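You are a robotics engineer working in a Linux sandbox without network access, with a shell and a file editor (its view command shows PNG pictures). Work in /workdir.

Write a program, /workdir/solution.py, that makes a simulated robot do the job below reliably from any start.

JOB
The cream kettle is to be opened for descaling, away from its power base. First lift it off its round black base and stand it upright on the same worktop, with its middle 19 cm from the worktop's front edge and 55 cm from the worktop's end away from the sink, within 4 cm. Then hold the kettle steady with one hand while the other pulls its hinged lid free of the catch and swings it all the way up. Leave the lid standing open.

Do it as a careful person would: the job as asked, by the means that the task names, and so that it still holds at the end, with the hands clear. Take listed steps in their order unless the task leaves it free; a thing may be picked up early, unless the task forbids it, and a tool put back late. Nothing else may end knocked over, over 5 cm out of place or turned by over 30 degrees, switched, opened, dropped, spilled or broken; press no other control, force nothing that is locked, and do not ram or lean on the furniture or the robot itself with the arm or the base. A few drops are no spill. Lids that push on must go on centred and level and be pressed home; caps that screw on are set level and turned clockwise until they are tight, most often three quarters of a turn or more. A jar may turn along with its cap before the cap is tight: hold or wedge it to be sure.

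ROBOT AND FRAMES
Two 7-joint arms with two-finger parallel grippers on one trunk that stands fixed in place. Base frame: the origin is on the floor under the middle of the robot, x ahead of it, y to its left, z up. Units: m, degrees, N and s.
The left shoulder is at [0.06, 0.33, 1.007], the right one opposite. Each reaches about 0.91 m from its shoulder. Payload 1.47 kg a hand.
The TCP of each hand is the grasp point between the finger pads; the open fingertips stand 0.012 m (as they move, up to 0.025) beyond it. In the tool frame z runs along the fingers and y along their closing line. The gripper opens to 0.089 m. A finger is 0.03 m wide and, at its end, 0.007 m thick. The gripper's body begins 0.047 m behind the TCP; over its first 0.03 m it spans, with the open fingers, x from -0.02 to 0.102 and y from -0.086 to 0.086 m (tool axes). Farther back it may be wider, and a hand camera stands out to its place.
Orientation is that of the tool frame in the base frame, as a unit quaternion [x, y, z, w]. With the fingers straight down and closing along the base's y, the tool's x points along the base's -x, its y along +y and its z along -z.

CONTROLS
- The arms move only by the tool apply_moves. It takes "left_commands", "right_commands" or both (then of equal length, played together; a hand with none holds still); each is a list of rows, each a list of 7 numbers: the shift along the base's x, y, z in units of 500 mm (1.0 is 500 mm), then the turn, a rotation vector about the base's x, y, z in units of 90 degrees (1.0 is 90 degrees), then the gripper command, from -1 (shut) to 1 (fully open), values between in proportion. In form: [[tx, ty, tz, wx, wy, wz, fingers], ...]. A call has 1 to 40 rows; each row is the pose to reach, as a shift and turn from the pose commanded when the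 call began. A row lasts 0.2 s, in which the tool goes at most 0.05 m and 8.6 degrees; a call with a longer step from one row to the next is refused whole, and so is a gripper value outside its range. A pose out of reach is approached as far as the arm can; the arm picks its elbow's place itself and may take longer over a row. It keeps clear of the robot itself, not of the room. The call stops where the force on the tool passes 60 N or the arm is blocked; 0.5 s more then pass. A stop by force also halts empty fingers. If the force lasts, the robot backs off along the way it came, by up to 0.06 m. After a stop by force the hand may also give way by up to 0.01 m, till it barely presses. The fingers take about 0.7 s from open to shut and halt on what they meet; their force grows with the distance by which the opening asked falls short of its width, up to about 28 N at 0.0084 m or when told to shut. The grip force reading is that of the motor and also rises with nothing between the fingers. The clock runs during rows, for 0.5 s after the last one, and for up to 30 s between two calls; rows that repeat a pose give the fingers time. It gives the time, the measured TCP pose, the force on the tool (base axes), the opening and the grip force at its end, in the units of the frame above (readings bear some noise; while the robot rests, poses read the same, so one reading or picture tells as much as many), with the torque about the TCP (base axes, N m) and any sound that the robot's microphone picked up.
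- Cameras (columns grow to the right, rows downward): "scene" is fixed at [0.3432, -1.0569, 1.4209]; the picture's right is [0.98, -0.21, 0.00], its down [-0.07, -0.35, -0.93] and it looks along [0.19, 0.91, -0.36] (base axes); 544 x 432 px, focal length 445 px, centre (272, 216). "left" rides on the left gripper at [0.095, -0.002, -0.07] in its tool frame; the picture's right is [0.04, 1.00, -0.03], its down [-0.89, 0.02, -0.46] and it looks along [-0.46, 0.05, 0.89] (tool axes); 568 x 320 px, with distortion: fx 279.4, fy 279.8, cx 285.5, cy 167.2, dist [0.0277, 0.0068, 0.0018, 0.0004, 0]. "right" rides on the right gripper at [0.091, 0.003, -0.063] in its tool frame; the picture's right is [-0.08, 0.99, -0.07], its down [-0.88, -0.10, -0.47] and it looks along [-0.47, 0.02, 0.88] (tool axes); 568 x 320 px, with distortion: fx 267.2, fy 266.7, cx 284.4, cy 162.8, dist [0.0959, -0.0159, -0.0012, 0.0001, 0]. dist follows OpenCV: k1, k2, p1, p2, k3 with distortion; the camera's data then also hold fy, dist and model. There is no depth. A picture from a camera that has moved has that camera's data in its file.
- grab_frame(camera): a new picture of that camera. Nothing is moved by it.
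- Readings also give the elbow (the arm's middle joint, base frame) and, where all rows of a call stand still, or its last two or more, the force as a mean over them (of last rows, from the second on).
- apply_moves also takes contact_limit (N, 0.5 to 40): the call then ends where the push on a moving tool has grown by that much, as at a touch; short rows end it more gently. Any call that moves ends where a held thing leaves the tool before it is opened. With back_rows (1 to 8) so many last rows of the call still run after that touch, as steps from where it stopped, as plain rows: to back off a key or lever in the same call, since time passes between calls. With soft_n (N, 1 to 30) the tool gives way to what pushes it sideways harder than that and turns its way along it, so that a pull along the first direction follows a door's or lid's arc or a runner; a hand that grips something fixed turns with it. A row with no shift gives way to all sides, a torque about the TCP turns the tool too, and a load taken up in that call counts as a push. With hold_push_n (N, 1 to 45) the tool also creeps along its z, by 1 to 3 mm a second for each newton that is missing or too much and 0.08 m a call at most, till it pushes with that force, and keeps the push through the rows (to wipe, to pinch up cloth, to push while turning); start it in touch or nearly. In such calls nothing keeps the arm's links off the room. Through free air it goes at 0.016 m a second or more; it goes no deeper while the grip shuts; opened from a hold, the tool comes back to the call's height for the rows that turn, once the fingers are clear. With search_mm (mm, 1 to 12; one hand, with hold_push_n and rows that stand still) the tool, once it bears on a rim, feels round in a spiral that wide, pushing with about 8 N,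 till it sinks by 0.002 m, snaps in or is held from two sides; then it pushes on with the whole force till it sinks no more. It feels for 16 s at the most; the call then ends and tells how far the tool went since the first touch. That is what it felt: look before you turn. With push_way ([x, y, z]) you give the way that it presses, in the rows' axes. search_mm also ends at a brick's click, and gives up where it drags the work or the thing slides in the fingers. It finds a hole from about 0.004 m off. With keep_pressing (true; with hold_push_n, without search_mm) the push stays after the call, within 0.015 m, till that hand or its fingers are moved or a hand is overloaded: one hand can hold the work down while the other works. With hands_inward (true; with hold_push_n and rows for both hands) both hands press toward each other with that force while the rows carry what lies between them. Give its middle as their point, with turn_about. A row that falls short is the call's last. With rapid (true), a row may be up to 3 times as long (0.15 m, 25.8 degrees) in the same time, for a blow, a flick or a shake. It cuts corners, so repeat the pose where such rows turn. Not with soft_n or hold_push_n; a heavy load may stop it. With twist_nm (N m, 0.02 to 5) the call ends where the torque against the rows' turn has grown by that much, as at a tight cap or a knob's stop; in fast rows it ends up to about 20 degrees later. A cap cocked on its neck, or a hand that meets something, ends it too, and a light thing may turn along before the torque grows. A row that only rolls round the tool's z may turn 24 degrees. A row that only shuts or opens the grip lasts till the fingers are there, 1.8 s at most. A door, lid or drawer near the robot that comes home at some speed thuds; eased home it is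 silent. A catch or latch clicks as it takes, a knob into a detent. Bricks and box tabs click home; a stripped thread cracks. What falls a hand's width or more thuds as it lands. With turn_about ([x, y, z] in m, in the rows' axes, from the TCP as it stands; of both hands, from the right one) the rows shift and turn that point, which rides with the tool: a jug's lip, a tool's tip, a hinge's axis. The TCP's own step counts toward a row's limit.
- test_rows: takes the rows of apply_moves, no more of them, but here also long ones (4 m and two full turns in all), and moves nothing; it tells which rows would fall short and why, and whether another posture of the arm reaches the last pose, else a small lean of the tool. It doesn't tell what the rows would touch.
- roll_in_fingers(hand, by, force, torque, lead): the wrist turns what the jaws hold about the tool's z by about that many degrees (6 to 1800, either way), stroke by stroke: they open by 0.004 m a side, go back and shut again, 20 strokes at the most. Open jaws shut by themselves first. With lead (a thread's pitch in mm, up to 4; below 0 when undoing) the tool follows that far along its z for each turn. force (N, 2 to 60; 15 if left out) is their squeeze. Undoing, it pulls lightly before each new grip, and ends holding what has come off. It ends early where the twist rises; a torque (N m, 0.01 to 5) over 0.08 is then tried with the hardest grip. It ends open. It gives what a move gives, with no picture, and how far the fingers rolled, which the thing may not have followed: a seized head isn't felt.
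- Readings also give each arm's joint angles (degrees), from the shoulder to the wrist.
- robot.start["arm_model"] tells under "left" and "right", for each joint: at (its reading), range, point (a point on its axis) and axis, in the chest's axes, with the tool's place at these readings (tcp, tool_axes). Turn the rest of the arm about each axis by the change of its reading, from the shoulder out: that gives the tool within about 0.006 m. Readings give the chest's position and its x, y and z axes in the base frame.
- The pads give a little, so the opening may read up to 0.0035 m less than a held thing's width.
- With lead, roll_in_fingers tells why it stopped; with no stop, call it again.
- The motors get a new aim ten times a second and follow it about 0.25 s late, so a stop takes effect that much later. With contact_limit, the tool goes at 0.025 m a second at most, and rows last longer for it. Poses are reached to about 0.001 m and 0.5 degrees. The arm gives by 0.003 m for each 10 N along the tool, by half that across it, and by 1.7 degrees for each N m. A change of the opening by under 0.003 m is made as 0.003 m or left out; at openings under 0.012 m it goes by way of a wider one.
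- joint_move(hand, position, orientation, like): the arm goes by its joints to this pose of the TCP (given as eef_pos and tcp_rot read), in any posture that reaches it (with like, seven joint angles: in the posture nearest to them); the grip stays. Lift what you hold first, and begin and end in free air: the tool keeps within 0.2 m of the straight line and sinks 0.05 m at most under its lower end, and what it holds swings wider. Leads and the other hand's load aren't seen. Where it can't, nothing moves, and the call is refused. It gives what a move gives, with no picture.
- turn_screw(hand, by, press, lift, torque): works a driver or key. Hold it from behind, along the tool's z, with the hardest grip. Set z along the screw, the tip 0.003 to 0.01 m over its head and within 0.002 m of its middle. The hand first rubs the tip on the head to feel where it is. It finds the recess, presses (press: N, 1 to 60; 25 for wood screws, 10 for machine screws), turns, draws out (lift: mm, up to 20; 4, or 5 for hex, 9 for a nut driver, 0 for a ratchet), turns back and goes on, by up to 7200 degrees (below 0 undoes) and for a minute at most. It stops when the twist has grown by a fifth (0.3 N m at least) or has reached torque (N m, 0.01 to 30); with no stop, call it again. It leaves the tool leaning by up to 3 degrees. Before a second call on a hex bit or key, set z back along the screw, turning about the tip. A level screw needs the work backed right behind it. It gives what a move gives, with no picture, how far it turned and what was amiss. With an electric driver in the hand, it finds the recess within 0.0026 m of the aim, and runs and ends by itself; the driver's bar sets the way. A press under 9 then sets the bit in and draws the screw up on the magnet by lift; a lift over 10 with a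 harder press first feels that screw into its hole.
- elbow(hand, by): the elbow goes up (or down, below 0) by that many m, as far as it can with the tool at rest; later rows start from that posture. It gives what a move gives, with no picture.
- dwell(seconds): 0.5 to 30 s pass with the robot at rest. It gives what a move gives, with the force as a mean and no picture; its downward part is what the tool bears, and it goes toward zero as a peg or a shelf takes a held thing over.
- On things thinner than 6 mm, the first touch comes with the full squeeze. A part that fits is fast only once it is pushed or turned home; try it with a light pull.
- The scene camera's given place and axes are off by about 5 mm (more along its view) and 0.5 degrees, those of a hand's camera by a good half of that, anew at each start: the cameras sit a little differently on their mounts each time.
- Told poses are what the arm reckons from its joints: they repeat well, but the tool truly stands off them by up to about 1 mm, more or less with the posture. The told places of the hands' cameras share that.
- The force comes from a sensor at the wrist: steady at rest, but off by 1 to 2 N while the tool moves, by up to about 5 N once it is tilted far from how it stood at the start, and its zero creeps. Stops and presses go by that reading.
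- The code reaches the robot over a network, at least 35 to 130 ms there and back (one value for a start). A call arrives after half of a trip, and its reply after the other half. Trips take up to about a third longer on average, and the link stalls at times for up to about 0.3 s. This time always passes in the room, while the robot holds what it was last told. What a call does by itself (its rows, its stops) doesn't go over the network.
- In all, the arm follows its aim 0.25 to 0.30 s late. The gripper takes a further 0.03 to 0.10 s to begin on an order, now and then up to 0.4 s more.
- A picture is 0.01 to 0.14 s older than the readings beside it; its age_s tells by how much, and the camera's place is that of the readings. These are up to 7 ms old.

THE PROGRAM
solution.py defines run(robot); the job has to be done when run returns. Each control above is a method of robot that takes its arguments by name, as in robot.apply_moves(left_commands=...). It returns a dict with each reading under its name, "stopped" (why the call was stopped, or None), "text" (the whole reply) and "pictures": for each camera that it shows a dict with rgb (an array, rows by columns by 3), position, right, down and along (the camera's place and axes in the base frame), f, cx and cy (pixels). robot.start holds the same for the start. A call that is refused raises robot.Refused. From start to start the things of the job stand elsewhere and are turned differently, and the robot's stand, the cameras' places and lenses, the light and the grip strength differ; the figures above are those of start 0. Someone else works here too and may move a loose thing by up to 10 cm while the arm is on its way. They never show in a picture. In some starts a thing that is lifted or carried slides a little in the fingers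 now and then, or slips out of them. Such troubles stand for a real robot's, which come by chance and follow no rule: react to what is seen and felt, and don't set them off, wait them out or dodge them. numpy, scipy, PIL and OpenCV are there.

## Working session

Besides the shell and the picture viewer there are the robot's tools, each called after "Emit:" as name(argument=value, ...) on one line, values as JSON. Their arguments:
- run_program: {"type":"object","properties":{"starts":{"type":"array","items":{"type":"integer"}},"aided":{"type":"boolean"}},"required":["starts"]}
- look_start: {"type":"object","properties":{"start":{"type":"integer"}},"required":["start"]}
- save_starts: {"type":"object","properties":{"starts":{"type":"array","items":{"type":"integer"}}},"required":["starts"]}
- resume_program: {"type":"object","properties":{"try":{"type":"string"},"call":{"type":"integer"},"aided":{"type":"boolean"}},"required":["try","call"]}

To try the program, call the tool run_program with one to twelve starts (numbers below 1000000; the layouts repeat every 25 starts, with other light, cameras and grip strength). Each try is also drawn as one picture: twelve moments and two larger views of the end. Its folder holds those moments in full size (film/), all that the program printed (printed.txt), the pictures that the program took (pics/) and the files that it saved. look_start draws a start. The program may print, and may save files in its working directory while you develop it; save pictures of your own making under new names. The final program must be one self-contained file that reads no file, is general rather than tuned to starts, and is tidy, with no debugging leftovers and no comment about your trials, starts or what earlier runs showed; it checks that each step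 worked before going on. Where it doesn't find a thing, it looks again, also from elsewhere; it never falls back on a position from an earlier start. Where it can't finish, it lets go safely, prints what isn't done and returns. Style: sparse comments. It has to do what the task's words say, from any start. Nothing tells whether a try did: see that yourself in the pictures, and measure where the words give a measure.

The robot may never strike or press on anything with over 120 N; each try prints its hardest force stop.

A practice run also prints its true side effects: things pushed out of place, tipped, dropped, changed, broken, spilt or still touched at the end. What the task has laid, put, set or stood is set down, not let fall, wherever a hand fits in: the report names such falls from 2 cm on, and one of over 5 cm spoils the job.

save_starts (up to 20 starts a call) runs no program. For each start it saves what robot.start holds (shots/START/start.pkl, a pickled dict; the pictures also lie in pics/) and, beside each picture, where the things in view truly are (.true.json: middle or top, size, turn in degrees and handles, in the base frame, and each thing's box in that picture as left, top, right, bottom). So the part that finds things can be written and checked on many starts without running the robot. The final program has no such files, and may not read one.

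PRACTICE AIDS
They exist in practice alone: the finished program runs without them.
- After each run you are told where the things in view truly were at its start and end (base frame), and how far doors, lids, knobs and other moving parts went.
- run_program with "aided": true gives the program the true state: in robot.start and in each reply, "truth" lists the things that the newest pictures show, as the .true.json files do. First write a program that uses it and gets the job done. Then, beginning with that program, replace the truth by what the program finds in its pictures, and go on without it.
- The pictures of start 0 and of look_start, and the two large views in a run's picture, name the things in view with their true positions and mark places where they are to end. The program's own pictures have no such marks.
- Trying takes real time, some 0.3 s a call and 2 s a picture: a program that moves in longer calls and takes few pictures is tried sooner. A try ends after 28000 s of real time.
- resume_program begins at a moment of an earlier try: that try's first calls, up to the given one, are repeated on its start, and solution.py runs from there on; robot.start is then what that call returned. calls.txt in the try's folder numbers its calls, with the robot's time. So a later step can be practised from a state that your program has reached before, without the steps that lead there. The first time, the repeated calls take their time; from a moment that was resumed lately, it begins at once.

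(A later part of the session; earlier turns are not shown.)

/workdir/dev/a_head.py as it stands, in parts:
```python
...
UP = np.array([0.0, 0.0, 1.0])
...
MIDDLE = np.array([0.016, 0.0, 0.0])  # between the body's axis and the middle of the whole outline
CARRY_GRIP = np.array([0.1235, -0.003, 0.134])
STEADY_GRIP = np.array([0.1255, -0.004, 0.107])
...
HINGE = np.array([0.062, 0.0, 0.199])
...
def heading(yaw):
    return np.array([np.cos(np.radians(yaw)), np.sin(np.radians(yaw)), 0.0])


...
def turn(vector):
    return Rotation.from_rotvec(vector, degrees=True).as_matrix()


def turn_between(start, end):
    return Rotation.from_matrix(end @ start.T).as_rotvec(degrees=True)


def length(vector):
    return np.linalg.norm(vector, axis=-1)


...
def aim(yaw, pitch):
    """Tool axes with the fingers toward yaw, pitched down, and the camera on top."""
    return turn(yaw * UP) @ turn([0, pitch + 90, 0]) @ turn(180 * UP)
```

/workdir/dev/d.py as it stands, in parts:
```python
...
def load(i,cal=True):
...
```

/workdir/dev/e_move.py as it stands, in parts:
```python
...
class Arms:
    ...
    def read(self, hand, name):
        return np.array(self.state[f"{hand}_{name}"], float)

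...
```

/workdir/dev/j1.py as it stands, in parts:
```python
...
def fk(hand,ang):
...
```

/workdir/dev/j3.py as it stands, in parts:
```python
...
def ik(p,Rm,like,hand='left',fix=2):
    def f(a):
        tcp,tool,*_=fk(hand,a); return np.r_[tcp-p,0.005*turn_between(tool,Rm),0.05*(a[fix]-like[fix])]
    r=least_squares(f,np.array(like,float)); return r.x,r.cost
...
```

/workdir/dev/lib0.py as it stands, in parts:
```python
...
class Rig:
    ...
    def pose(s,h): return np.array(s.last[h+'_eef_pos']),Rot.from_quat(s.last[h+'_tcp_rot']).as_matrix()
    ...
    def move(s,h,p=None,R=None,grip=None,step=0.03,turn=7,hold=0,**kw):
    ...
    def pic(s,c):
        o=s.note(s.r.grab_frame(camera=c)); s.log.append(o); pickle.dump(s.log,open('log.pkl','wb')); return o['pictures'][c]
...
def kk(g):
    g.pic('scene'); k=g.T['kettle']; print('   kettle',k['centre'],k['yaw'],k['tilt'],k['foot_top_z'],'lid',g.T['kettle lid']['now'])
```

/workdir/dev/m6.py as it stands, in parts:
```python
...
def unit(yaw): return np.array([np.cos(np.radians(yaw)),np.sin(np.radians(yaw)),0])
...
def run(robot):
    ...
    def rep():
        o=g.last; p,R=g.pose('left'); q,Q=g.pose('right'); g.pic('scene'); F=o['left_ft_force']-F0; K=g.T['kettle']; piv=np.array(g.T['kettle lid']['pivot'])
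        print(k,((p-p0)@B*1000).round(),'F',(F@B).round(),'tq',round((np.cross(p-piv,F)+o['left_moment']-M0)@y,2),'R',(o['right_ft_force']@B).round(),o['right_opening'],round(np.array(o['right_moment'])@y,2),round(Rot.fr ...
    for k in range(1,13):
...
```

Emit:
run_program(starts=[53,54,57,58,59,61,63,64,39,34,85,81])

```text
start 53: the program ran to its end; ended at 147 s after 99 calls; force stops 0; side effects: none; picture: runs/022_start53/film.png
truly, at the start (base frame, m): kettle middle [0.671, -0.197, 1.025], turned -85.0 degrees; right worktop top [0.625, -0.057, 0.911], turned -89.0 degrees; kettle lid middle [0.669, -0.169, 1.125], turned to -0.0 degrees (shut 0.0, open 82.0); mug middle [0.484, -0.144, 0.958], turned 84.0 degrees; mug middle [0.497, -0.296, 0.958], turned 62.0 degrees
truly, at the end (base frame, m): kettle middle [0.495, 0.097, 1.009], turned -108.0 degrees; right worktop top [0.625, -0.057, 0.911], turned -89.0 degrees; kettle lid middle [0.489, 0.077, 1.167], turned to 82.0 degrees (shut 0.0, open 82.0); kettle switch middle [0.396, 0.104, 0.933], turned to 0.0 degrees (shut 0.0, open 14.0); mug middle [0.484, -0.144, 0.958], turned 84.0 degrees; mug middle [0.497, -0.296, 0.958], turned 62.0 degrees; kettle base middle [0.67, -0.161, 0.922], turned -84.0 degrees; top drawer middle [0.563, -0.114, 0.787], slid to 0.0 (shut 0.0, open 0.475)
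truly, parts that move: kettle lid turns from 0 (shut) to 82 (open) degrees: -0 at the start, -0 to 82 on the way, 82 at the end; tap spout turns from 0 (shut) to 60 (open) degrees: 0 at the start, 0 to 0 on the way, 0 at the end; kettle switch turns from 0 (shut) to 14 (open) degrees: 0 at the start, 0 to 0 on the way, 0 at the end; top drawer slides from 0 (shut) to 475 (open) mm: 0 at the start, 0 to 0 on the way, 0 at the end; second drawer slides from 0 (shut) to 475 (open) mm: 0 at the start, 0 to 0 on the way, 0 at the end
9s goal  0.501 0.113 0.908 0.5 0.709 0.297 0.636 0.31
27s path  0.028 0.059 4
31s held tilt 5 0.971 13.3 0.028 -0.002 0.001 0.003
61s held tilt 7 0.975 13.2 0.030 -0.001 0.002 0.004
17 (0, 112, 5) (81, 4, 2) (81, 27, 1)
147s lid  82 82
Done: the kettle stands at its place with its lid open.

start 54: the program ran to its end; ended at 153 s after 102 calls; force stops 0; side effects: none; picture: runs/022_start54/film.png
truly, at the start (base frame, m): kettle middle [0.705, -0.162, 1.022], turned -84.0 degrees; right worktop top [0.62, -0.026, 0.908], turned -83.0 degrees; kettle lid middle [0.703, -0.134, 1.123], turned to -0.0 degrees (shut 0.0, open 82.0); mug middle [0.473, -0.124, 0.955], turned 61.0 degrees
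truly, at the end (base frame, m): kettle middle [0.476, 0.11, 1.006], turned -103.0 degrees; right worktop top [0.62, -0.026, 0.908], turned -83.0 degrees; kettle lid middle [0.471, 0.089, 1.164], turned to 82.0 degrees (shut 0.0, open 82.0); kettle switch middle [0.376, 0.108, 0.93], turned to 0.0 degrees (shut 0.0, open 14.0); mug middle [0.473, -0.124, 0.955], turned 61.0 degrees; mug middle [0.476, -0.283, 0.955], turned 106.0 degrees
truly, parts that move: kettle lid turns from 0 (shut) to 82 (open) degrees: -0 at the start, -0 to 82 on the way, 82 at the end; tap spout turns from 0 (shut) to 60 (open) degrees: 0 at the start, 0 to 0 on the way, 0 at the end; kettle switch turns from 0 (shut) to 14 (open) degrees: 0 at the start, 0 to 0 on the way, 0 at the end
9s goal  0.478 0.128 0.909 7 0.761 0.369 0.52 0.291
28s path  0.034 0.067 6
32s held tilt 0 0.979 12.3 0.025 -0.000 -0.001 -0.002
45.0 STOP [-0.9, 0.1, -3.9] row 5 (right hand): the force on the tool changed by as muc
45s held tilt 13 0.994 4.3 0.036 -0.000 0.001 -0.004
48s held tilt 7 1 12.5 0.032 -0.001 0.001 -0.004
19 (0, 97, 3) (81, 9, 1) (82, 41, 1)
153s lid  82 81
Done: the kettle stands at its place with its lid open.

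start 57: the program ran to its end; ended at 186 s after 126 calls; force stops 0; side effects: kettle base was pushed out of place; picture: runs/022_start57/film.png
truly, at the start (base frame, m): kettle middle [0.726, -0.163, 1.019], turned -85.0 degrees; right worktop top [0.657, -0.031, 0.905], turned -83.0 degrees; kettle lid middle [0.724, -0.135, 1.119], turned to -0.0 degrees (shut 0.0, open 82.0); mug middle [0.444, -0.185, 0.952], turned 135.0 degrees; mug middle [0.435, -0.33, 0.952], turned 91.0 degrees
truly, at the end (base frame, m): kettle middle [0.515, 0.107, 1.003], turned -103.0 degrees; right worktop top [0.657, -0.031, 0.905], turned -83.0 degrees; kettle lid middle [0.51, 0.085, 1.161], turned to 82.0 degrees (shut 0.0, open 82.0); kettle switch middle [0.415, 0.106, 0.927], turned to 0.0 degrees (shut 0.0, open 14.0); mug middle [0.444, -0.185, 0.952], turned 135.0 degrees; mug middle [0.435, -0.33, 0.952], turned 91.0 degrees; kettle base middle [0.703, -0.016, 0.916], turned -94.0 degrees; top drawer middle [0.6, -0.094, 0.782], slid to 0.0 (shut 0.0, open 0.475)
truly, parts that move: kettle lid turns from 0 (shut) to 82 (open) degrees: -0 at the start, -0 to 82 on the way, 82 at the end; tap spout turns from 0 (shut) to 60 (open) degrees: 0 at the start, 0 to 0 on the way, 0 at the end; kettle switch turns from 0 (shut) to 14 (open) degrees: 0 at the start, 0 to 0 on the way, 0 at the end; top drawer slides from 0 (shut) to 475 (open) mm: 0 at the start, 0 to 0 on the way, 0 at the end; second drawer slides from 0 (shut) to 475 (open) mm: 0 at the start, 0 to 0 on the way, 0 at the end
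9s goal  0.516 0.124 0.905 7 0.657 0.311 0.689 0.353
29s path  0.078 0.126 5
32s held tilt 6 0.943 14.7 0.026 -0.002 -0.004 0.006
34s held tilt 19 0.304 9.8 0.026 0.003 -0.000 0.002
36s held tilt 22 0.358 7.4 0.024 0.013 -0.004 -0.016
54.1 STOP [-0.5, 1.5, -3.3] row 6 (right hand): the force on the tool changed by as muc
54s held tilt 13 0.167 3 0.023 -0.007 -0.020 0.023
Setting the kettle down: the hand no longer bears the kettle.
85s path  0.115 0.127 5
89s held tilt 2 0.946 13.6 0.026 -0.001 -0.000 0.000
19 (82, 53, 1) (81, 23, 2) (82, 53, 1)
186s lid  81 81
Done: the kettle stands at its place with its lid open.

start 58: the program ran to its end; ended at 147 s after 93 calls; force stops 0; side effects: none; picture: runs/022_start58/film.png
truly, at the start (base frame, m): kettle middle [0.709, -0.212, 1.03], turned -66.0 degrees; right worktop top [0.633, -0.066, 0.916], turned -91.0 degrees; kettle lid middle [0.698, -0.186, 1.13], turned to -0.0 degrees (shut 0.0, open 82.0); mug middle [0.436, -0.207, 0.963], turned 89.0 degrees
truly, at the end (base frame, m): kettle middle [0.505, 0.093, 1.014], turned -108.0 degrees; right worktop top [0.633, -0.066, 0.916], turned -91.0 degrees; kettle lid middle [0.499, 0.072, 1.172], turned to 82.0 degrees (shut 0.0, open 82.0); kettle switch middle [0.406, 0.099, 0.938], turned to 0.0 degrees (shut 0.0, open 14.0); mug middle [0.436, -0.207, 0.963], turned 89.0 degrees; top drawer middle [0.569, -0.121, 0.792], slid to 0.0 (shut 0.0, open 0.475)
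truly, parts that move: kettle lid turns from 0 (shut) to 82 (open) degrees: -0 at the start, -0 to 82 on the way, 82 at the end; kettle switch turns from 0 (shut) to 14 (open) degrees: 0 at the start, 0 to 0 on the way, 0 at the end; top drawer slides from 0 (shut) to 475 (open) mm: 0 at the start, 0 to 0 on the way, 0 at the end; second drawer slides from 0 (shut) to 475 (open) mm: 0 at the start, 0 to 0 on the way, 0 at the end
9s goal  0.511 0.108 0.915 -1 0.747 0.356 0.506 0.348
29s path  0.063 0.121 5
32s held tilt 2 0.972 12.8 0.026 -0.000 -0.000 0.001
18 (0, 101, 4) (81, 22, 2) (82, 57, 1)
147s lid  82 82
Done: the kettle stands at its place with its lid open.

start 59: the program ran to its end; ended at 152 s after 97 calls; force stops 0; side effects: none; picture: runs/022_start59/film.png
truly, at the start (base frame, m): kettle middle [0.672, -0.231, 1.021], turned -73.0 degrees; right worktop top [0.61, -0.092, 0.907], turned -95.0 degrees; kettle lid middle [0.664, -0.204, 1.122], turned to -0.0 degrees (shut 0.0, open 82.0); mug middle [0.386, -0.147, 0.955], turned 131.0 degrees; mug middle [0.409, -0.305, 0.955], turned -7.0 degrees
truly, at the end (base frame, m): kettle middle [0.491, 0.075, 1.005], turned -111.0 degrees; right worktop top [0.61, -0.092, 0.907], turned -95.0 degrees; kettle lid middle [0.484, 0.055, 1.163], turned to 81.9 degrees (shut 0.0, open 82.0); kettle switch middle [0.392, 0.087, 0.929], turned to 0.0 degrees (shut 0.0, open 14.0); mug middle [0.386, -0.147, 0.955], turned 131.0 degrees; mug middle [0.409, -0.305, 0.955], turned -7.0 degrees
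truly, parts that move: kettle lid turns from 0 (shut) to 82 (open) degrees: -0 at the start, -0 to 82 on the way, 81.9 at the end; kettle switch turns from 0 (shut) to 14 (open) degrees: 0 at the start, 0 to 0 on the way, 0 at the end; second drawer slides from 0 (shut) to 475 (open) mm: 0 at the start, 0 to 0 on the way, 0 at the end
9s goal  0.499 0.091 0.907 -4 0.758 0.344 0.655 0.332
28s path  0.048 0.073 4
32s held tilt 1 0.875 14.1 0.025 -0.002 0.001 0.003
20 (2, 209, 10) (81, 36, 1) (81, 52, 2)
152s lid  82 82
Done: the kettle stands at its place with its lid open.

start 61: the program ran to its end; ended at 158 s after 91 calls; force stops 0; side effects: none; picture: runs/022_start61/film.png
truly, at the start (base frame, m): kettle middle [0.764, -0.197, 1.023], turned -70.0 degrees; right worktop top [0.681, -0.054, 0.909], turned -88.0 degrees; kettle lid middle [0.755, -0.17, 1.124], turned to -0.0 degrees (shut 0.0, open 82.0); mug middle [0.47, -0.28, 0.957], turned 20.0 degrees
truly, at the end (base frame, m): kettle middle [0.545, 0.098, 1.007], turned -106.0 degrees; right worktop top [0.681, -0.054, 0.909], turned -88.0 degrees; kettle lid middle [0.539, 0.077, 1.166], turned to 82.0 degrees (shut 0.0, open 82.0); kettle switch middle [0.445, 0.102, 0.931], turned to 0.0 degrees (shut 0.0, open 14.0); mug middle [0.57, -0.08, 0.957], turned 111.0 degrees; mug middle [0.47, -0.28, 0.957], turned 20.0 degrees; top drawer middle [0.62, -0.113, 0.786], slid to 0.0 (shut 0.0, open 0.475)
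truly, parts that move: kettle lid turns from 0 (shut) to 82 (open) degrees: -0 at the start, -0 to 82 on the way, 82 at the end; kettle switch turns from 0 (shut) to 14 (open) degrees: 0 at the start, 0 to 0 on the way, 0 at the end; top drawer slides from 0 (shut) to 475 (open) mm: 0 at the start, 0 to 0 on the way, 0 at the end; second drawer slides from 0 (shut) to 475 (open) mm: 0 at the start, 0 to 0 on the way, 0 at the end
9s goal  0.552 0.112 0.91 2.5 0.6 0.311 0.676 0.397
30s path  0.028 0.015 4
34s held tilt 1 0.978 13.3 0.025 -0.001 0.000 -0.002
19 (0, 55, 4) (80, 28, 3) (81, 51, 2)
158s lid  80 82
Done: the kettle stands at its place with its lid open.

start 63: the program ran to its end; ended at 147 s after 90 calls; force stops 0; side effects: none; picture: runs/022_start63/film.png
truly, at the start (base frame, m): kettle middle [0.654, -0.242, 1.014], turned -102.0 degrees; right worktop top [0.616, -0.093, 0.9], turned -93.0 degrees; kettle lid middle [0.66, -0.215, 1.115], turned to -0.0 degrees (shut 0.0, open 82.0); mug middle [0.403, -0.27, 0.948], turned 50.0 degrees; mug middle [0.48, -0.371, 0.948], turned 2.0 degrees; kettle switch middle [0.554, -0.244, 0.938], turned to 0.0 degrees (shut 0.0, open 14.0)
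truly, at the end (base frame, m): kettle middle [0.497, 0.072, 0.998], turned -111.0 degrees; right worktop top [0.616, -0.093, 0.9], turned -93.0 degrees; kettle lid middle [0.49, 0.051, 1.157], turned to 82.0 degrees (shut 0.0, open 82.0); kettle switch middle [0.398, 0.084, 0.922], turned to 0.0 degrees (shut 0.0, open 14.0); mug middle [0.403, -0.27, 0.948], turned 50.0 degrees; mug middle [0.48, -0.371, 0.948], turned 2.0 degrees
truly, parts that move: kettle lid turns from 0 (shut) to 82 (open) degrees: -0 at the start, -0 to 82 on the way, 82 at the end; kettle switch turns from 0 (shut) to 14 (open) degrees: 0 at the start, 0 to 0 on the way, 0 at the end; tap spout turns from 0 (shut) to 60 (open) degrees: 0 at the start, 0 to 0 on the way, 0 at the end
10s goal  0.504 0.088 0.9 -3 0.738 0.247 0.531 0.332
30s path  0.069 0.172 4
34s held tilt 2 0.958 12.6 0.024 -0.002 0.001 0.001
19 (82, 28, 2) (81, 3, 1) (82, 28, 2)
147s lid  81 81
Done: the kettle stands at its place with its lid open.

start 64: the program ran to its end; ended at 177 s after 116 calls; force stops 0; side effects: none; picture: runs/022_start64/film.png
truly, at the start (base frame, m): kettle middle [0.671, -0.146, 1.017], turned -105.0 degrees; right worktop top [0.611, -0.001, 0.904], turned -86.0 degrees; kettle lid middle [0.679, -0.119, 1.118], turned to -0.0 degrees (shut 0.0, open 82.0); mug middle [0.387, -0.214, 0.951], turned 119.0 degrees; mug middle [0.472, -0.295, 0.951], turned 57.0 degrees
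truly, at the end (base frame, m): kettle middle [0.49, 0.141, 1.001], turned -104.0 degrees; right worktop top [0.611, -0.001, 0.904], turned -86.0 degrees; kettle lid middle [0.485, 0.12, 1.16], turned to 81.7 degrees (shut 0.0, open 82.0); kettle switch middle [0.391, 0.141, 0.925], turned to 0.0 degrees (shut 0.0, open 14.0); mug middle [0.387, -0.214, 0.951], turned 119.0 degrees; mug middle [0.472, -0.295, 0.951], turned 57.0 degrees; top drawer middle [0.551, -0.061, 0.78], slid to 0.0 (shut 0.0, open 0.475)
truly, parts that move: kettle lid turns from 0 (shut) to 82 (open) degrees: -0 at the start, -0 to 82 on the way, 81.7 at the end; kettle switch turns from 0 (shut) to 14 (open) degrees: 0 at the start, 0 to 0 on the way, 0 at the end; top drawer slides from 0 (shut) to 475 (open) mm: 0 at the start, 0 to 0 on the way, 0 at the end; second drawer slides from 0 (shut) to 475 (open) mm: 0 at the start, 0 to 0 on the way, 0 at the end
9s goal  0.481 0.161 0.902 3.5 0.754 0.393 0.584 0.301
30s path  0.1 0.188 4
35s held tilt 3 0.955 13.3 0.024 -0.001 -0.001 0.005
47.8 STOP [-0.9, -1.2, -10.6] row 5 (right hand): the force on the tool changed by as muc
35 (13, 262, 26) (80, 84, 3) (81, 93, 3)
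177s lid  81 81
Done: the kettle stands at its place with its lid open.

start 39: the program ran to its end; ended at 163 s after 105 calls; force stops 0; side effects: none; picture: runs/022_start39/film.png
truly, at the start (base frame, m): kettle middle [0.671, -0.146, 1.017], turned -105.0 degrees; right worktop top [0.611, -0.001, 0.904], turned -86.0 degrees; kettle lid middle [0.679, -0.119, 1.118], turned to -0.0 degrees (shut 0.0, open 82.0); mug middle [0.387, -0.214, 0.951], turned 119.0 degrees; mug middle [0.472, -0.295, 0.951], turned 57.0 degrees
truly, at the end (base frame, m): kettle middle [0.476, 0.146, 1.001], turned -101.0 degrees; right worktop top [0.611, -0.001, 0.904], turned -86.0 degrees; kettle lid middle [0.473, 0.124, 1.16], turned to 82.0 degrees (shut 0.0, open 82.0); kettle switch middle [0.377, 0.141, 0.925], turned to 0.0 degrees (shut 0.0, open 14.0); mug middle [0.387, -0.214, 0.951], turned 119.0 degrees; mug middle [0.472, -0.295, 0.951], turned 57.0 degrees; top drawer middle [0.551, -0.061, 0.78], slid to 0.0 (shut 0.0, open 0.475)
truly, parts that move: kettle lid turns from 0 (shut) to 82 (open) degrees: -0 at the start, -0 to 82 on the way, 82 at the end; kettle switch turns from 0 (shut) to 14 (open) degrees: 0 at the start, 0 to 0 on the way, 0 at the end; second drawer slides from 0 (shut) to 475 (open) mm: 0 at the start, 0 to 0 on the way, 0 at the end; top drawer slides from 0 (shut) to 475 (open) mm: 0 at the start, 0 to 0 on the way, 0 at the end
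10s goal  0.476 0.163 0.905 4 0.731 0.253 0.527 0.316
31s path  0.103 0.186 4
35s held tilt 1 0.923 12.9 0.025 -0.001 0.000 0.003
59.7 STOP [0.3, 0.0, -12.3] row 3 (right hand): the force on the tool changed by as muc
60s held tilt 5 0.963 12.7 0.024 -0.003 -0.002 0.009
21 (3, 208, 11) (81, 31, 2) (82, 63, 2)
163s lid  81 82
Done: the kettle stands at its place with its lid open.

start 34: the program ran to its end; ended at 151 s after 95 calls; force stops 0; side effects: none; picture: runs/022_start34/film.png
truly, at the start (base frame, m): kettle middle [0.672, -0.231, 1.021], turned -73.0 degrees; right worktop top [0.61, -0.092, 0.907], turned -95.0 degrees; kettle lid middle [0.664, -0.204, 1.122], turned to -0.0 degrees (shut 0.0, open 82.0); mug middle [0.386, -0.147, 0.955], turned 131.0 degrees; mug middle [0.409, -0.305, 0.955], turned -7.0 degrees
truly, at the end (base frame, m): kettle middle [0.504, 0.073, 1.005], turned -109.0 degrees; right worktop top [0.61, -0.092, 0.907], turned -95.0 degrees; kettle lid middle [0.497, 0.052, 1.163], turned to 82.0 degrees (shut 0.0, open 82.0); kettle switch middle [0.405, 0.082, 0.929], turned to 0.0 degrees (shut 0.0, open 14.0); mug middle [0.386, -0.147, 0.955], turned 131.0 degrees; mug middle [0.409, -0.305, 0.955], turned -7.0 degrees; top drawer middle [0.542, -0.142, 0.784], slid to 0.0 (shut 0.0, open 0.475); kettle base middle [0.662, -0.199, 0.919], turned -82.0 degrees
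truly, parts that move: kettle lid turns from 0 (shut) to 82 (open) degrees: -0 at the start, -0 to 82 on the way, 82 at the end; kettle switch turns from 0 (shut) to 14 (open) degrees: 0 at the start, 0 to 0 on the way, 0 at the end; top drawer slides from 0 (shut) to 475 (open) mm: 0 at the start, 0 to 0 on the way, 0 at the end; second drawer slides from 0 (shut) to 475 (open) mm: 0 at the start, 0 to 0 on the way, 0 at the end
9s goal  0.505 0.090 0.905 -5 0.705 0.325 0.587 0.264
28s path  0.046 0.085 4
32s held tilt 5 1 12.1 0.028 -0.004 -0.000 0.002
40s held tilt 5 0.942 13.3 0.026 -0.001 -0.002 0.004
16 (0, 113, 4) (80, 9, 3) (81, 32, 0)
151s lid  82 81
Done: the kettle stands at its place with its lid open.

start 85: the program ran to its end; ended at 190 s after 123 calls; force stops 0; side effects: none; picture: runs/022_start85/film.png
truly, at the start (base frame, m): kettle middle [0.72, -0.235, 1.025], turned -84.0 degrees; right worktop top [0.678, -0.091, 0.911], turned -90.0 degrees; kettle lid middle [0.718, -0.208, 1.126], turned to -0.0 degrees (shut 0.0, open 82.0); mug middle [0.435, -0.148, 0.958], turned 145.0 degrees
truly, at the end (base frame, m): kettle middle [0.55, 0.064, 1.009], turned -108.0 degrees; right worktop top [0.678, -0.091, 0.911], turned -90.0 degrees; kettle lid middle [0.544, 0.043, 1.167], turned to 82.0 degrees (shut 0.0, open 82.0); kettle switch middle [0.451, 0.072, 0.933], turned to 0.0 degrees (shut 0.0, open 14.0); mug middle [0.435, -0.148, 0.958], turned 145.0 degrees; mug middle [0.464, -0.316, 0.958], turned 37.0 degrees; kettle base middle [0.717, -0.205, 0.922], turned -72.0 degrees; top drawer middle [0.615, -0.147, 0.788], slid to 0.0 (shut 0.0, open 0.475)
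truly, parts that move: kettle lid turns from 0 (shut) to 82 (open) degrees: -0 at the start, -0 to 82 on the way, 82 at the end; kettle switch turns from 0 (shut) to 14 (open) degrees: 0 at the start, 0 to 0 on the way, 0 at the end; top drawer slides from 0 (shut) to 475 (open) mm: 0 at the start, 0 to 0 on the way, 0 at the end; second drawer slides from 0 (shut) to 475 (open) mm: 0 at the start, 0 to 0 on the way, 0 at the end
10s goal  0.556 0.080 0.91 0.5 0.629 0.336 0.654 0.404
29s path  0.046 0.063 5
33s held tilt 3 0.946 13.3 0.026 0.002 -0.000 0.006
99s path  0.101 0.061 4
102s held tilt 1 0.924 13.6 0.025 -0.000 -0.000 0.002
19 (82, 48, 2) (81, 30, 2) (82, 48, 2)
190s lid  82 82
Done: the kettle stands at its place with its lid open.

start 81: the program ran to its end; ended at 142 s after 89 calls; force stops 0; side effects: none; picture: runs/022_start81/film.png
truly, at the start (base frame, m): kettle middle [0.72, -0.248, 1.015], turned -119.0 degrees; right worktop top [0.684, -0.089, 0.901], turned -96.0 degrees; kettle lid middle [0.733, -0.224, 1.116], turned to -0.0 degrees (shut 0.0, open 82.0); mug middle [0.445, -0.372, 0.948], turned 7.0 degrees; mug middle [0.532, -0.234, 0.948], turned 89.0 degrees
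truly, at the end (base frame, m): kettle middle [0.576, 0.081, 0.999], turned -114.0 degrees; right worktop top [0.684, -0.089, 0.901], turned -96.0 degrees; kettle lid middle [0.567, 0.061, 1.157], turned to 81.9 degrees (shut 0.0, open 82.0); kettle switch middle [0.478, 0.099, 0.923], turned to 0.0 degrees (shut 0.0, open 14.0); mug middle [0.532, -0.234, 0.948], turned 89.0 degrees; mug middle [0.445, -0.372, 0.948], turned 7.0 degrees
truly, parts that move: kettle lid turns from 0 (shut) to 82 (open) degrees: -0 at the start, -0 to 82 on the way, 81.9 at the end; kettle switch turns from 0 (shut) to 14 (open) degrees: 0 at the start, 0 to 0 on the way, 0 at the end
9s goal  0.581 0.095 0.899 -6.5 0.749 0.33 0.607 0.307
29s path  0.037 0.134 4
33s held tilt 0 0.943 9.8 0.025 -0.000 0.000 -0.001
20 (83, 55, 5) (83, 32, 3) (83, 55, 5)
142s lid  84 82
Done: the kettle stands at its place with its lid open.
```

```bash
cd /workdir && cat > dev/mv.py <<'E'
import sys,re,numpy as np
r,t0,t1=sys.argv[1],float(sys.argv[2]),float(sys.argv[3])
for l in open(f'/workdir/runs/{r}/moves.txt').read().split('\n'):
    w=l.split()
    if t0<=float(w[0])<=t1:
        g=[np.array(eval(x)) for x in re.findall(r'\[[^\]]*\]',l)]; op,ff=l.split('] ')[3].split()[:2]
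        print(w[0],w[1][0],*(g[0]*1000).round().astype(int),'F',*g[1].round().astype(int),'M',*g[2].round(1),round(float(op)*1000,1),round(float(ff)),'S' if 'stopped' in l else '')
E
python3 dev/mv.py 022_start57 26 62; ls runs/022_start57/pics | grep png | tr '\n' ' '; cat dev/mont.py
```

```text
26.5 r 729 -255 1054 F 0 0 0 M -0.0 -0.1 -0.0 32.0 0 
28.7 r 729 -255 1054 F 0 -1 0 M -1.0 -0.2 -0.0 23.8 27 
31.8 r 729 -254 1072 F 2 2 -15 M -1.4 -0.0 0.0 26.1 28 
34.4 r 729 -255 1097 F -1 1 -10 M -0.8 0.1 0.1 26.1 27 
35.9 r 729 -254 1085 F -1 0 -8 M -0.5 -0.0 0.1 23.8 27 
37.0 r 729 -255 1084 F -1 1 -7 M -0.4 -0.1 0.2 23.8 28 
38.8 r 712 -237 1083 F 0 -1 -8 M -0.7 0.1 -0.1 23.8 28 
40.8 r 696 -216 1083 F 0 0 -8 M -0.5 0.1 -0.0 24.1 28 
42.6 r 678 -198 1083 F 0 -1 -9 M -0.6 0.2 -0.2 23.8 28 
44.4 r 662 -178 1084 F 0 -1 -9 M -0.6 0.3 -0.2 24.1 27 
46.2 r 645 -158 1084 F 1 -1 -8 M -0.4 0.2 -0.2 23.8 28 
48.7 r 628 -140 1084 F 1 1 -8 M -0.3 0.2 0.0 23.8 28 
50.5 r 610 -120 1083 F 0 0 -7 M -0.3 0.2 -0.1 23.1 28 
52.3 r 594 -100 1084 F 1 -1 -7 M -0.3 0.2 -0.2 23.1 28 
54.1 r 584 -88 1075 F 0 2 -3 M -0.2 0.1 0.2 23.1 28 S
55.2 r 585 -90 1075 F 0 1 0 M -0.0 -0.0 0.2 23.1 28 
57.6 r 585 -91 1075 F 0 0 0 M -0.0 -0.0 -0.0 37.6 0 
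000_left.png 000_right.png 000_scene.png 005_left.png 007_left.png 008_right.png 009_scene.png 012_right.png 015_right.png 022_left.png 024_scene.png 026_left.png 027_right.png 030_left.png 031_right.png 033_left.png 034_right.png 048_left.png 049_right.png 056_left.png 057_right.png 058_scene.png 060_right.png 063_right.png 070_left.png 071_scene.png 073_left.png 074_right.png 103_left.png 104_right.png 108_right.png 114_left.png 116_left.png 150_left.png 151_right.png import sys, cv2, numpy as np
def mont(ims, cols, out, labels=None):
    h=max(i.shape[0] for i in ims); w=max(i.shape[1] for i in ims)
    rows=(len(ims)+cols-1)//cols
    M=np.zeros((rows*h,cols*w,3),np.uint8)
    for k,i in enumerate(ims):
        i=i.copy()
        if labels: cv2.putText(i,str(labels[k]),(4,16),0,0.55,(0,255,255),2)
        M[k//cols*h:k//cols*h+i.shape[0],k%cols*w:k%cols*w+i.shape[1]]=i
    cv2.imwrite(out,M)
if __name__=='__main__':
    out=sys.argv[1]; cols=int(sys.argv[2]); fs=sys.argv[3:]
    mont([cv2.imread(f) for f in fs],cols,out,['/'.join(f.replace('/pics','').split('/')[-2:]) for f in fs])
```

```bash
cd /workdir/runs/022_start57/pics && python3 ../../../dev/mont.py /workdir/dev/a.png 2 026_left.png 027_right.png 030_left.png 031_right.png 048_left.png 049_right.png
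```

```text
(no output)
```

View /workdir/dev/a.png

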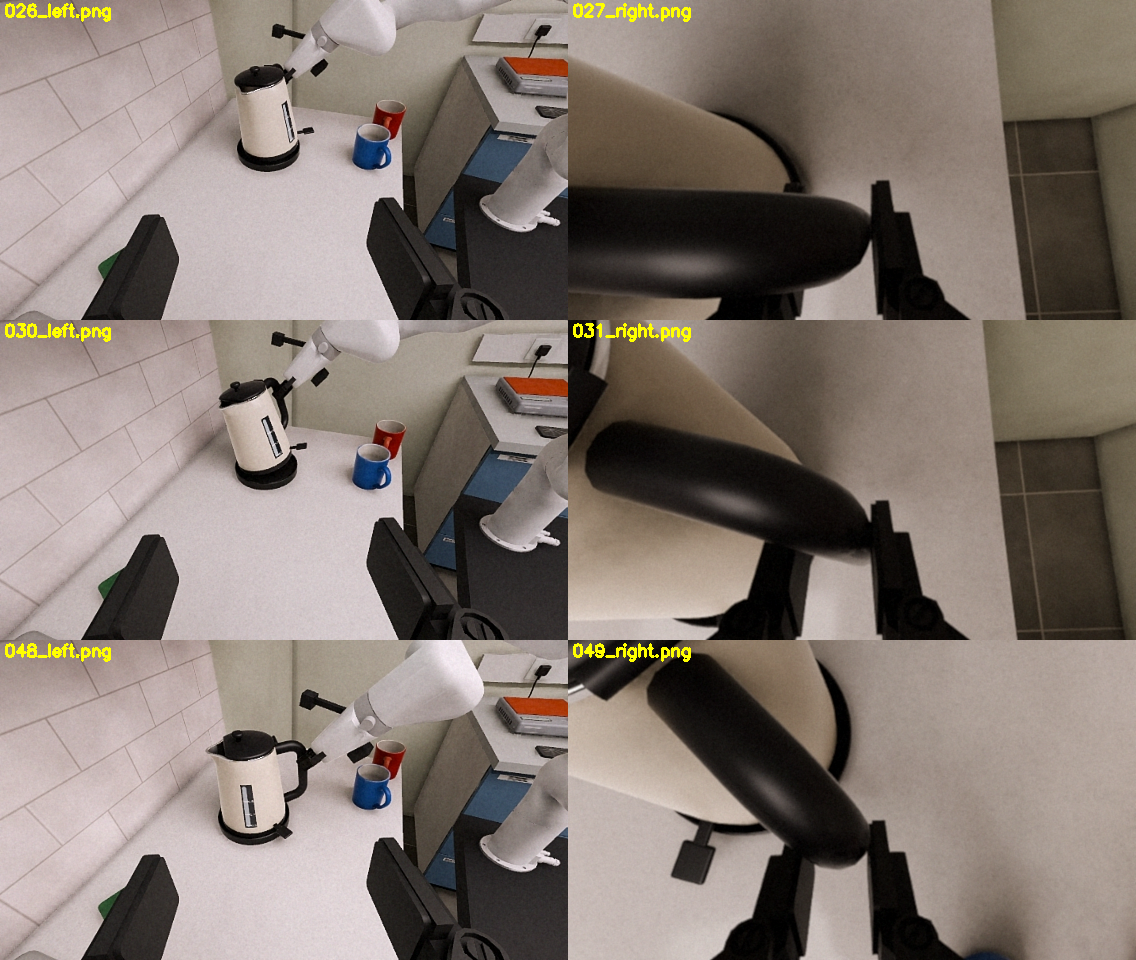

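```bash
cd /workdir && python3 dev/mv.py 022_start85 28 80 | awk 'NR<4||NR%2==0'; echo; python3 dev/mv.py 022_start64 100 160 | awk 'NR%3!=0' | head -50
```

```text
29.3 r 726 -327 1060 F 0 -2 0 M -1.1 -0.1 -0.0 23.6 28 
32.6 r 726 -327 1076 F 0 0 -14 M -1.4 -0.4 -0.0 26.5 27 
35.5 r 726 -328 1098 F 0 0 -14 M -1.4 -0.4 -0.0 26.5 27 
36.3 r 726 -327 1094 F 0 0 -13 M -1.4 -0.3 -0.0 26.5 28 
40.7 r 697 -285 1093 F 0 0 -13 M -1.4 -0.2 -0.0 26.5 28 
44.2 r 668 -243 1094 F 0 0 -13 M -1.4 -0.1 -0.0 26.5 27 
47.8 r 639 -199 1094 F 0 0 -14 M -1.5 -0.0 -0.0 26.5 27 
52.1 r 610 -155 1094 F 0 0 -13 M -1.4 0.1 0.0 25.6 28 
56.3 r 581 -111 1070 F 0 0 -12 M -1.1 0.4 0.0 25.9 28 
60.3 r 551 -67 1070 F 0 0 -12 M -1.1 0.5 -0.0 25.9 28 
63.9 r 522 -22 1070 F 0 0 -12 M -1.0 0.6 -0.0 25.6 28 
66.1 r 522 -22 1065 F -1 0 -10 M -0.9 0.4 0.0 24.5 29 
68.0 r 523 -21 1058 F -1 0 -8 M -0.8 0.2 0.1 23.2 28 
69.8 r 522 -21 1055 F -2 0 -3 M -0.8 -0.0 0.1 23.2 28 
71.4 r 521 -21 1054 F -1 1 0 M -0.7 -0.1 0.1 23.2 28 

100.5 l 486 250 1164 F 0 0 0 M 0.0 0.0 -0.0 48.9 0 
103.8 l 500 193 1137 F 0 1 0 M -0.0 0.0 -0.0 48.9 0 
106.5 l 501 193 1136 F -1 2 -5 M 0.1 -0.1 -0.4 23.5 28 
107.6 l 500 193 1136 F -1 2 -15 M 0.2 -0.1 -0.1 23.5 28 
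110.0 l 500 193 1137 F 0 2 -20 M 0.2 -0.1 0.0 23.5 28 
111.1 r 460 52 1009 F -2 -3 9 M 1.3 -0.1 0.1 25.1 28 
113.3 r 460 52 1009 F -2 -2 10 M 1.4 -0.2 0.2 26.7 29 
114.4 l 500 193 1140 F 0 0 -22 M 0.3 -0.2 0.1 23.5 28 
116.5 l 500 192 1141 F 0 0 -24 M 0.2 -0.1 0.0 23.5 28 
117.5 r 460 54 1008 F -2 -1 12 M 1.6 -0.3 0.2 30.0 28 
119.7 r 460 55 1008 F -2 -1 14 M 1.7 -0.4 0.1 32.1 28 
120.7 l 500 192 1143 F 0 0 -26 M 0.3 -0.1 0.1 23.5 28 
123.0 l 500 192 1144 F 0 -2 -28 M 0.2 -0.1 0.2 23.5 28 
124.1 r 460 56 1007 F -2 0 16 M 2.0 -0.5 0.1 35.6 28 
126.2 r 460 56 1006 F -2 0 18 M 2.1 -0.6 0.1 38.1 28 
127.3 l 500 192 1146 F -1 -1 -30 M 0.3 -0.0 0.1 23.5 28 
129.4 l 500 191 1148 F -1 -2 -32 M 0.3 -0.0 0.1 23.5 28 
130.5 l 500 191 1148 F -1 -2 -32 M 0.3 -0.0 0.1 23.5 28 
132.6 l 500 190 1152 F -2 -3 -35 M 0.3 -0.0 0.1 23.5 28 
133.7 l 499 190 1153 F -1 -3 -36 M 0.3 -0.0 0.1 23.5 28 
135.8 l 499 189 1157 F -2 -4 -37 M 0.4 0.0 0.1 23.5 28 
136.8 l 498 189 1158 F -2 -5 -38 M 0.4 0.0 0.1 23.5 28 
140.3 r 458 56 1004 F 0 7 4 M -0.3 0.4 0.1 22.7 28 
141.4 l 498 187 1176 F -3 -5 -5 M -0.2 0.2 -0.0 23.5 28 
143.9 l 494 173 1185 F -1 -3 -4 M -0.1 0.1 -0.0 23.5 28 
145.7 l 491 160 1192 F 1 0 1 M 0.0 0.3 0.2 23.5 28 
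149.1 l 481 127 1202 F 2 1 0 M 0.0 0.1 0.0 23.5 28 
150.8 l 477 110 1203 F 2 1 -2 M 0.2 0.2 -0.1 23.5 28 
152.9 l 476 99 1200 F 3 5 -2 M -0.0 0.1 0.2 23.5 28 
153.8 l 475 97 1200 F 4 6 -1 M -0.0 0.1 0.3 23.5 28 
155.6 l 476 92 1198 F 4 9 -1 M -0.0 0.0 0.3 23.5 28 
156.4 l 475 90 1197 F 4 10 0 M -0.0 0.0 0.3 23.5 28 
```

```bash
cd /workdir && python3 dev/mv.py 022_start85 72 122 | awk 'NR%2==1'; cd runs/022_start85/pics; ls | grep png | tr '\n' ' '; python3 ../../../dev/mont.py /workdir/dev/a.png 2 $(ls *left.png | sed -n '5,6p')
```

```text
74.6 r 520 -23 1051 F 0 0 0 M -0.1 -0.0 -0.0 38.0 0 
82.8 r 432 10 1151 F 0 0 0 M -0.1 -0.0 -0.0 88.7 0 
89.2 r 470 15 1107 F 0 0 0 M -0.0 -0.0 0.0 88.7 0 
95.1 r 522 -20 1046 F 0 0 0 M -0.1 -0.0 0.0 43.9 0 
97.9 r 529 -25 1045 F 0 0 0 M -0.1 -0.0 -0.0 32.0 0 
102.3 r 527 -25 1054 F 0 0 -14 M -1.2 0.8 0.0 24.5 28 
105.4 r 529 -26 1061 F 0 1 -13 M -1.2 0.8 -0.0 25.6 28 
107.4 r 524 -25 1061 F 0 0 -13 M -1.3 0.6 0.0 25.6 28 
109.4 r 519 -22 1061 F 0 0 -13 M -1.4 0.4 -0.0 25.6 28 
111.4 r 519 -20 1053 F 0 0 -13 M -1.4 0.4 0.0 25.6 28 
113.3 r 520 -21 1047 F 0 0 -11 M -1.2 0.2 0.0 24.5 28 
115.3 r 519 -21 1046 F 0 -2 3 M -1.0 0.2 -0.0 24.5 28 
000_left.png 000_right.png 000_scene.png 005_left.png 007_left.png 008_right.png 009_scene.png 012_right.png 015_right.png 023_left.png 024_scene.png 026_left.png 027_right.png 064_left.png 065_right.png 067_right.png 070_right.png 077_left.png 078_scene.png 080_left.png 081_right.png 101_left.png 102_right.png 105_right.png 111_left.png 113_left.png 147_left.png 148_right.png 
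```

View /workdir/dev/a.png

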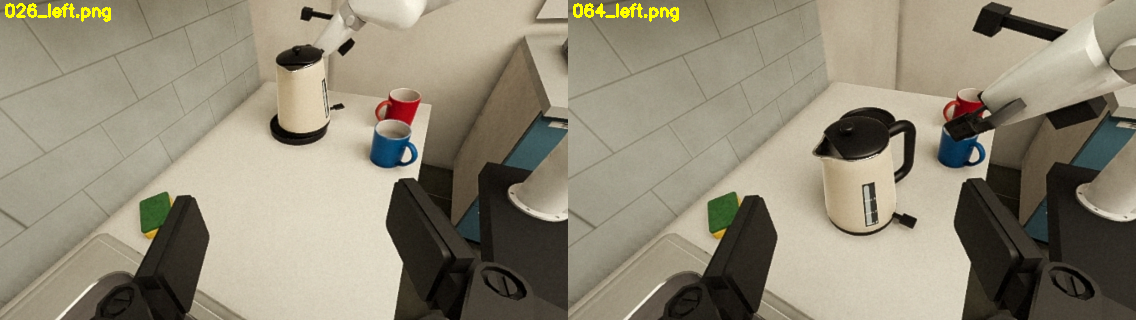

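```bash
cd /workdir/dev && python3 - <<'E'
import re,numpy as np,glob
for r in ('022_start57','022_start58','022_start81','022_start63'):
    L=[l for l in open(f'../runs/{r}/moves.txt').read().split('\n') if ' right ' in l]
    G=[np.array(eval(re.findall(r'\[[^\]]*\]',l)[3])).round().astype(int) for l in L]
    print(r,G[0],G[1],G[6],G[14],G[22],G[-5])
E
cat > j6.py <<'E'
from j3 import *
import glob,json
from scipy.spatial.transform import Slerp
LAY=[]
for i in range(15):
    f=glob.glob(f'../shots/{i}/pics/*scene*.true.json')[0]
    T=json.load(open(f)); T={t['name']:t for t in (T['things'] if isinstance(T,dict) else T)}
    w=T['right worktop']; p=np.array(w.get('top',w.get('centre'))); k=T['kettle']
    LAY.append((np.array(T['kettle lid']['pivot'])-turn(k['yaw']*UP)@HINGE,k['yaw'],p-0.118*heading(w['yaw']+90)-0.174*heading(w['yaw']),w['yaw']+90))
def track(a,poses,hand='right'):
    out=[]
    for p,A in poses:
        t,T,*_=fk(hand,a); n=int(max(length(p-t)/0.015,length(turn_between(T,A))/4))+1; w=turn_between(T,A)
        for s in np.arange(1,n+1)/n:
            for _ in range(2):
                t1,T1,J,*_=fk(hand,a); W=np.array([1,1,1,.3,.3,.3]); Jw=J*W[:,None]
                a=a+np.degrees(Jw.T@np.linalg.solve(Jw@Jw.T+1e-5*np.eye(6),W*np.r_[t+(p-t)*s-t1,np.radians(turn_between(T1,turn(w*s)@T))]))
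            out.append((*a,np.linalg.svd(Jw)[1][-1]*1000))
    return a,np.array(out)
def study(grip,G):
    res=[]
    for foot,yaw,goal,inw in LAY:
        K=turn(yaw*UP); way=heading(yaw+90); sh=np.array([0.06,-0.33,1.27]); reach=unit((foot+K@CARRY_GRIP-0.22*way-sh)*[1,1,0])
        a,_=ik(sh+0.24*reach+0.22*way,aim(yaw+90,28),[0,-45,5,130,0,45,0],'right')
        P=[(foot+K@(CARRY_GRIP+[0,-0.105,0.13]),K@aim(90,33)),(foot+K@(grip-0.09*G[:,2]),K@G),(foot+K@grip,K@G)]
        K2=turn((inw-108)*UP); f2=goal-K2@MIDDLE
        for s in (0.3,0.6,1):
            Ks=turn((yaw+(inw-108-yaw)*s)*UP); P.append((foot+(f2-foot)*s**np.array([2,1,1])+Ks@grip,Ks@G))
        S=K2@turn([0,-5.5,0])@aim(105,28)
        P+=[(f2+K2@(grip-0.1*G[:,2]),K2@G),(f2+K2@STEADY_GRIP-0.09*S[:,2],S),(f2+K2@STEADY_GRIP,K2@turn([0,-30,0])@aim(105,17))]
        a,o=track(a,P); res.append((*o[:,4:7].min(0),*o[:,4:7].max(0),o[:,7].min()))
    res=np.array(res); print(res[:,:3].min(0).round(),res[:,3:6].max(0).round(),'sv',np.sort(res[:,6])[[0,7]].round())
if __name__=='__main__':
    for p,r in ((47,0),(35,22),(25,25),(15,25)): print(p,r,end=' '); study(CARRY_GRIP,aim(90,p)@turn(r*UP))
    for p in (25,10,0): print('top',p,end=' '); study(np.array([0.083,0,0.18]),aim(90,p)@turn(90*UP))
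    print(aim(90,0)@turn(90*UP))
E
python3 j6.py
```

```text
022_start57 [ -3 -16   9 126   2  13   0] [ -4  -4  10 116  -2  24   3] [ -1  12   8 107 -12  18  10] [  6   2   9 113 -28  26  36] [ 18 -20  19 118 -29  52  54] [  -1   -3   54  133 -100   48  125]
022_start58 [  0  -9  -6 113  48  34 -61] [ -1   1  -3 106  32  37 -47] [  1  15  -1  99  32  30 -46] [ 11  -2   1 117  -6  23   7] [ 14  -6  30 118 -43  51  80] [ 14  -5  42 134 -92  54 122]
022_start81 [-12 -21  24 123 -46  39  70] [-10 -10  20 118 -35  41  59] [-12   4  18 112 -46  35  66] [ -3  -1  27 114 -46  48  77] [ 14  11  38 103 -54  68  96] [ 15   7  37 125 -97  59 122]
022_start63 [-10 -36  13 141 -18  20  31] [ -7 -23  10 134 -14  28  26] [-14  -6  14 128 -27  19  35] [-12 -16  28 130 -30  32  53] [-10 -11  57 120 -38  55  86] [-29 -34  76 138 -72  28 120]
47 0 [-89.  12. -62.] [ 49.  76. 104.] sv [47. 61.]
35 22 [-89.  -6. -62.] [ 69.  85. 132.] sv [ 2. 20.]
25 25 [ -98.  -80. -268.] [296.  92. 144.] sv [10. 23.]
15 25 [-119. -117. -270.] [295.  99. 172.] sv [14. 48.]
top 25 [ -92.  -98. -127.] [210.  97. 201.] sv [ 4. 14.]
top 10 [-112. -119. -270.] [297. 110. 214.] sv [14. 51.]
top 0 [-124. -124. -270.] [295. 119. 226.] sv [19. 43.]
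[[ 1.  0.  0.]
 [-0.  0.  1.]
 [ 0. -1.  0.]]
```

```bash
cd /workdir/dev && for r in ../runs/0{17,18,21,22}_*; do python3 mv.py $(basename $r) 30 45 | awk '$2=="r" && $14<31 {n++; f+=$15; if ($9<w) w=$9} END {printf "%.0f/%d ", f/n, -w}'; done; echo
cat > m7.py <<'E'
Z=np.array([0,0,1.])
def unit(yaw): return np.array([np.cos(np.radians(yaw)),np.sin(np.radians(yaw)),0])
def kframe(g):
    l=g.T['kettle lid']; k=g.T['kettle']; e=unit(k['yaw'])
    return np.array(l['pivot'])-0.062*e-[0,0,0.199],e,k['yaw']
def run(robot):
    g=Rig(robot); g.show=lambda *a:None
    for pitch,roll,dy,z in ((46,17,0.002,0.128),(46,25,0.003,0.125),(47,0,-0.003,0.134)):
        g.pic('scene'); c,e,yaw=kframe(g); y=unit(yaw+90); B=np.c_[e,y,Z]; piv0=np.array(g.T['kettle lid']['pivot'])
        Q=aim(yaw+90,pitch)@Rot.from_rotvec(Z*roll,degrees=True).as_matrix(); h=c+0.1235*e+dy*y+z*Z
        def rep(tag):
            o=g.last; g.pic('scene'); K=g.T['kettle']; q,_=g.pose('right')
            print(tag,(o['right_ft_force']@B).round(),(o['right_moment']@B).round(1),o['right_opening'],o['right_finger_force'],'tilt',K['tilt'],K['yaw']-yaw,round((K['foot_top_z'][0]-c[2])*1000),((g.T['kettle lid']['pivot']-piv0-(q-h))@B*1000).round(),(o['stopped'] or '')[:50])
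        g.move('right',h-0.05*Q[:,2],Q,grip=0.25); g.move('right',h,Q,contact_limit=4); rep(f'{roll} in')
        g.move('right',grip=-1,hold=3); rep('shut')
        g.move('right',h+0.02*Z,Q,step=0.003); rep('up')
        g.move('right',h+0.045*Z,Q,step=0.003); rep('up')
        for _ in range(3):
            g.move('right',h+0.045*Z+0.03*y,Q,step=0.004); g.move('right',h+0.045*Z,Q,step=0.004)
        rep('moved')
        g.move('right',h,Q,step=0.003); rep('down'); g.move('right',grip=0.25,hold=3); rep('open'); g.move('right',h-0.05*Q[:,2],Q)
E
cat kin.py lib0.py m7.py > ../solution.py; sed -n 12,16p ../runs/022_start57/calls.txt
```

```text
28/14 21/11 28/13 28/15 26/13 28/12 28/12 28/12 26/10 28/12 28/13 28/13 28/12 20/14 28/12 28/15 23/13 28/14 28/14 28/12 28/13 25/11 27/14 
12 17.9 s apply_moves
13 17.9 s grab_frame
14 19.7 s apply_moves
15 23.7 s apply_moves
16 25.1 s apply_moves
```

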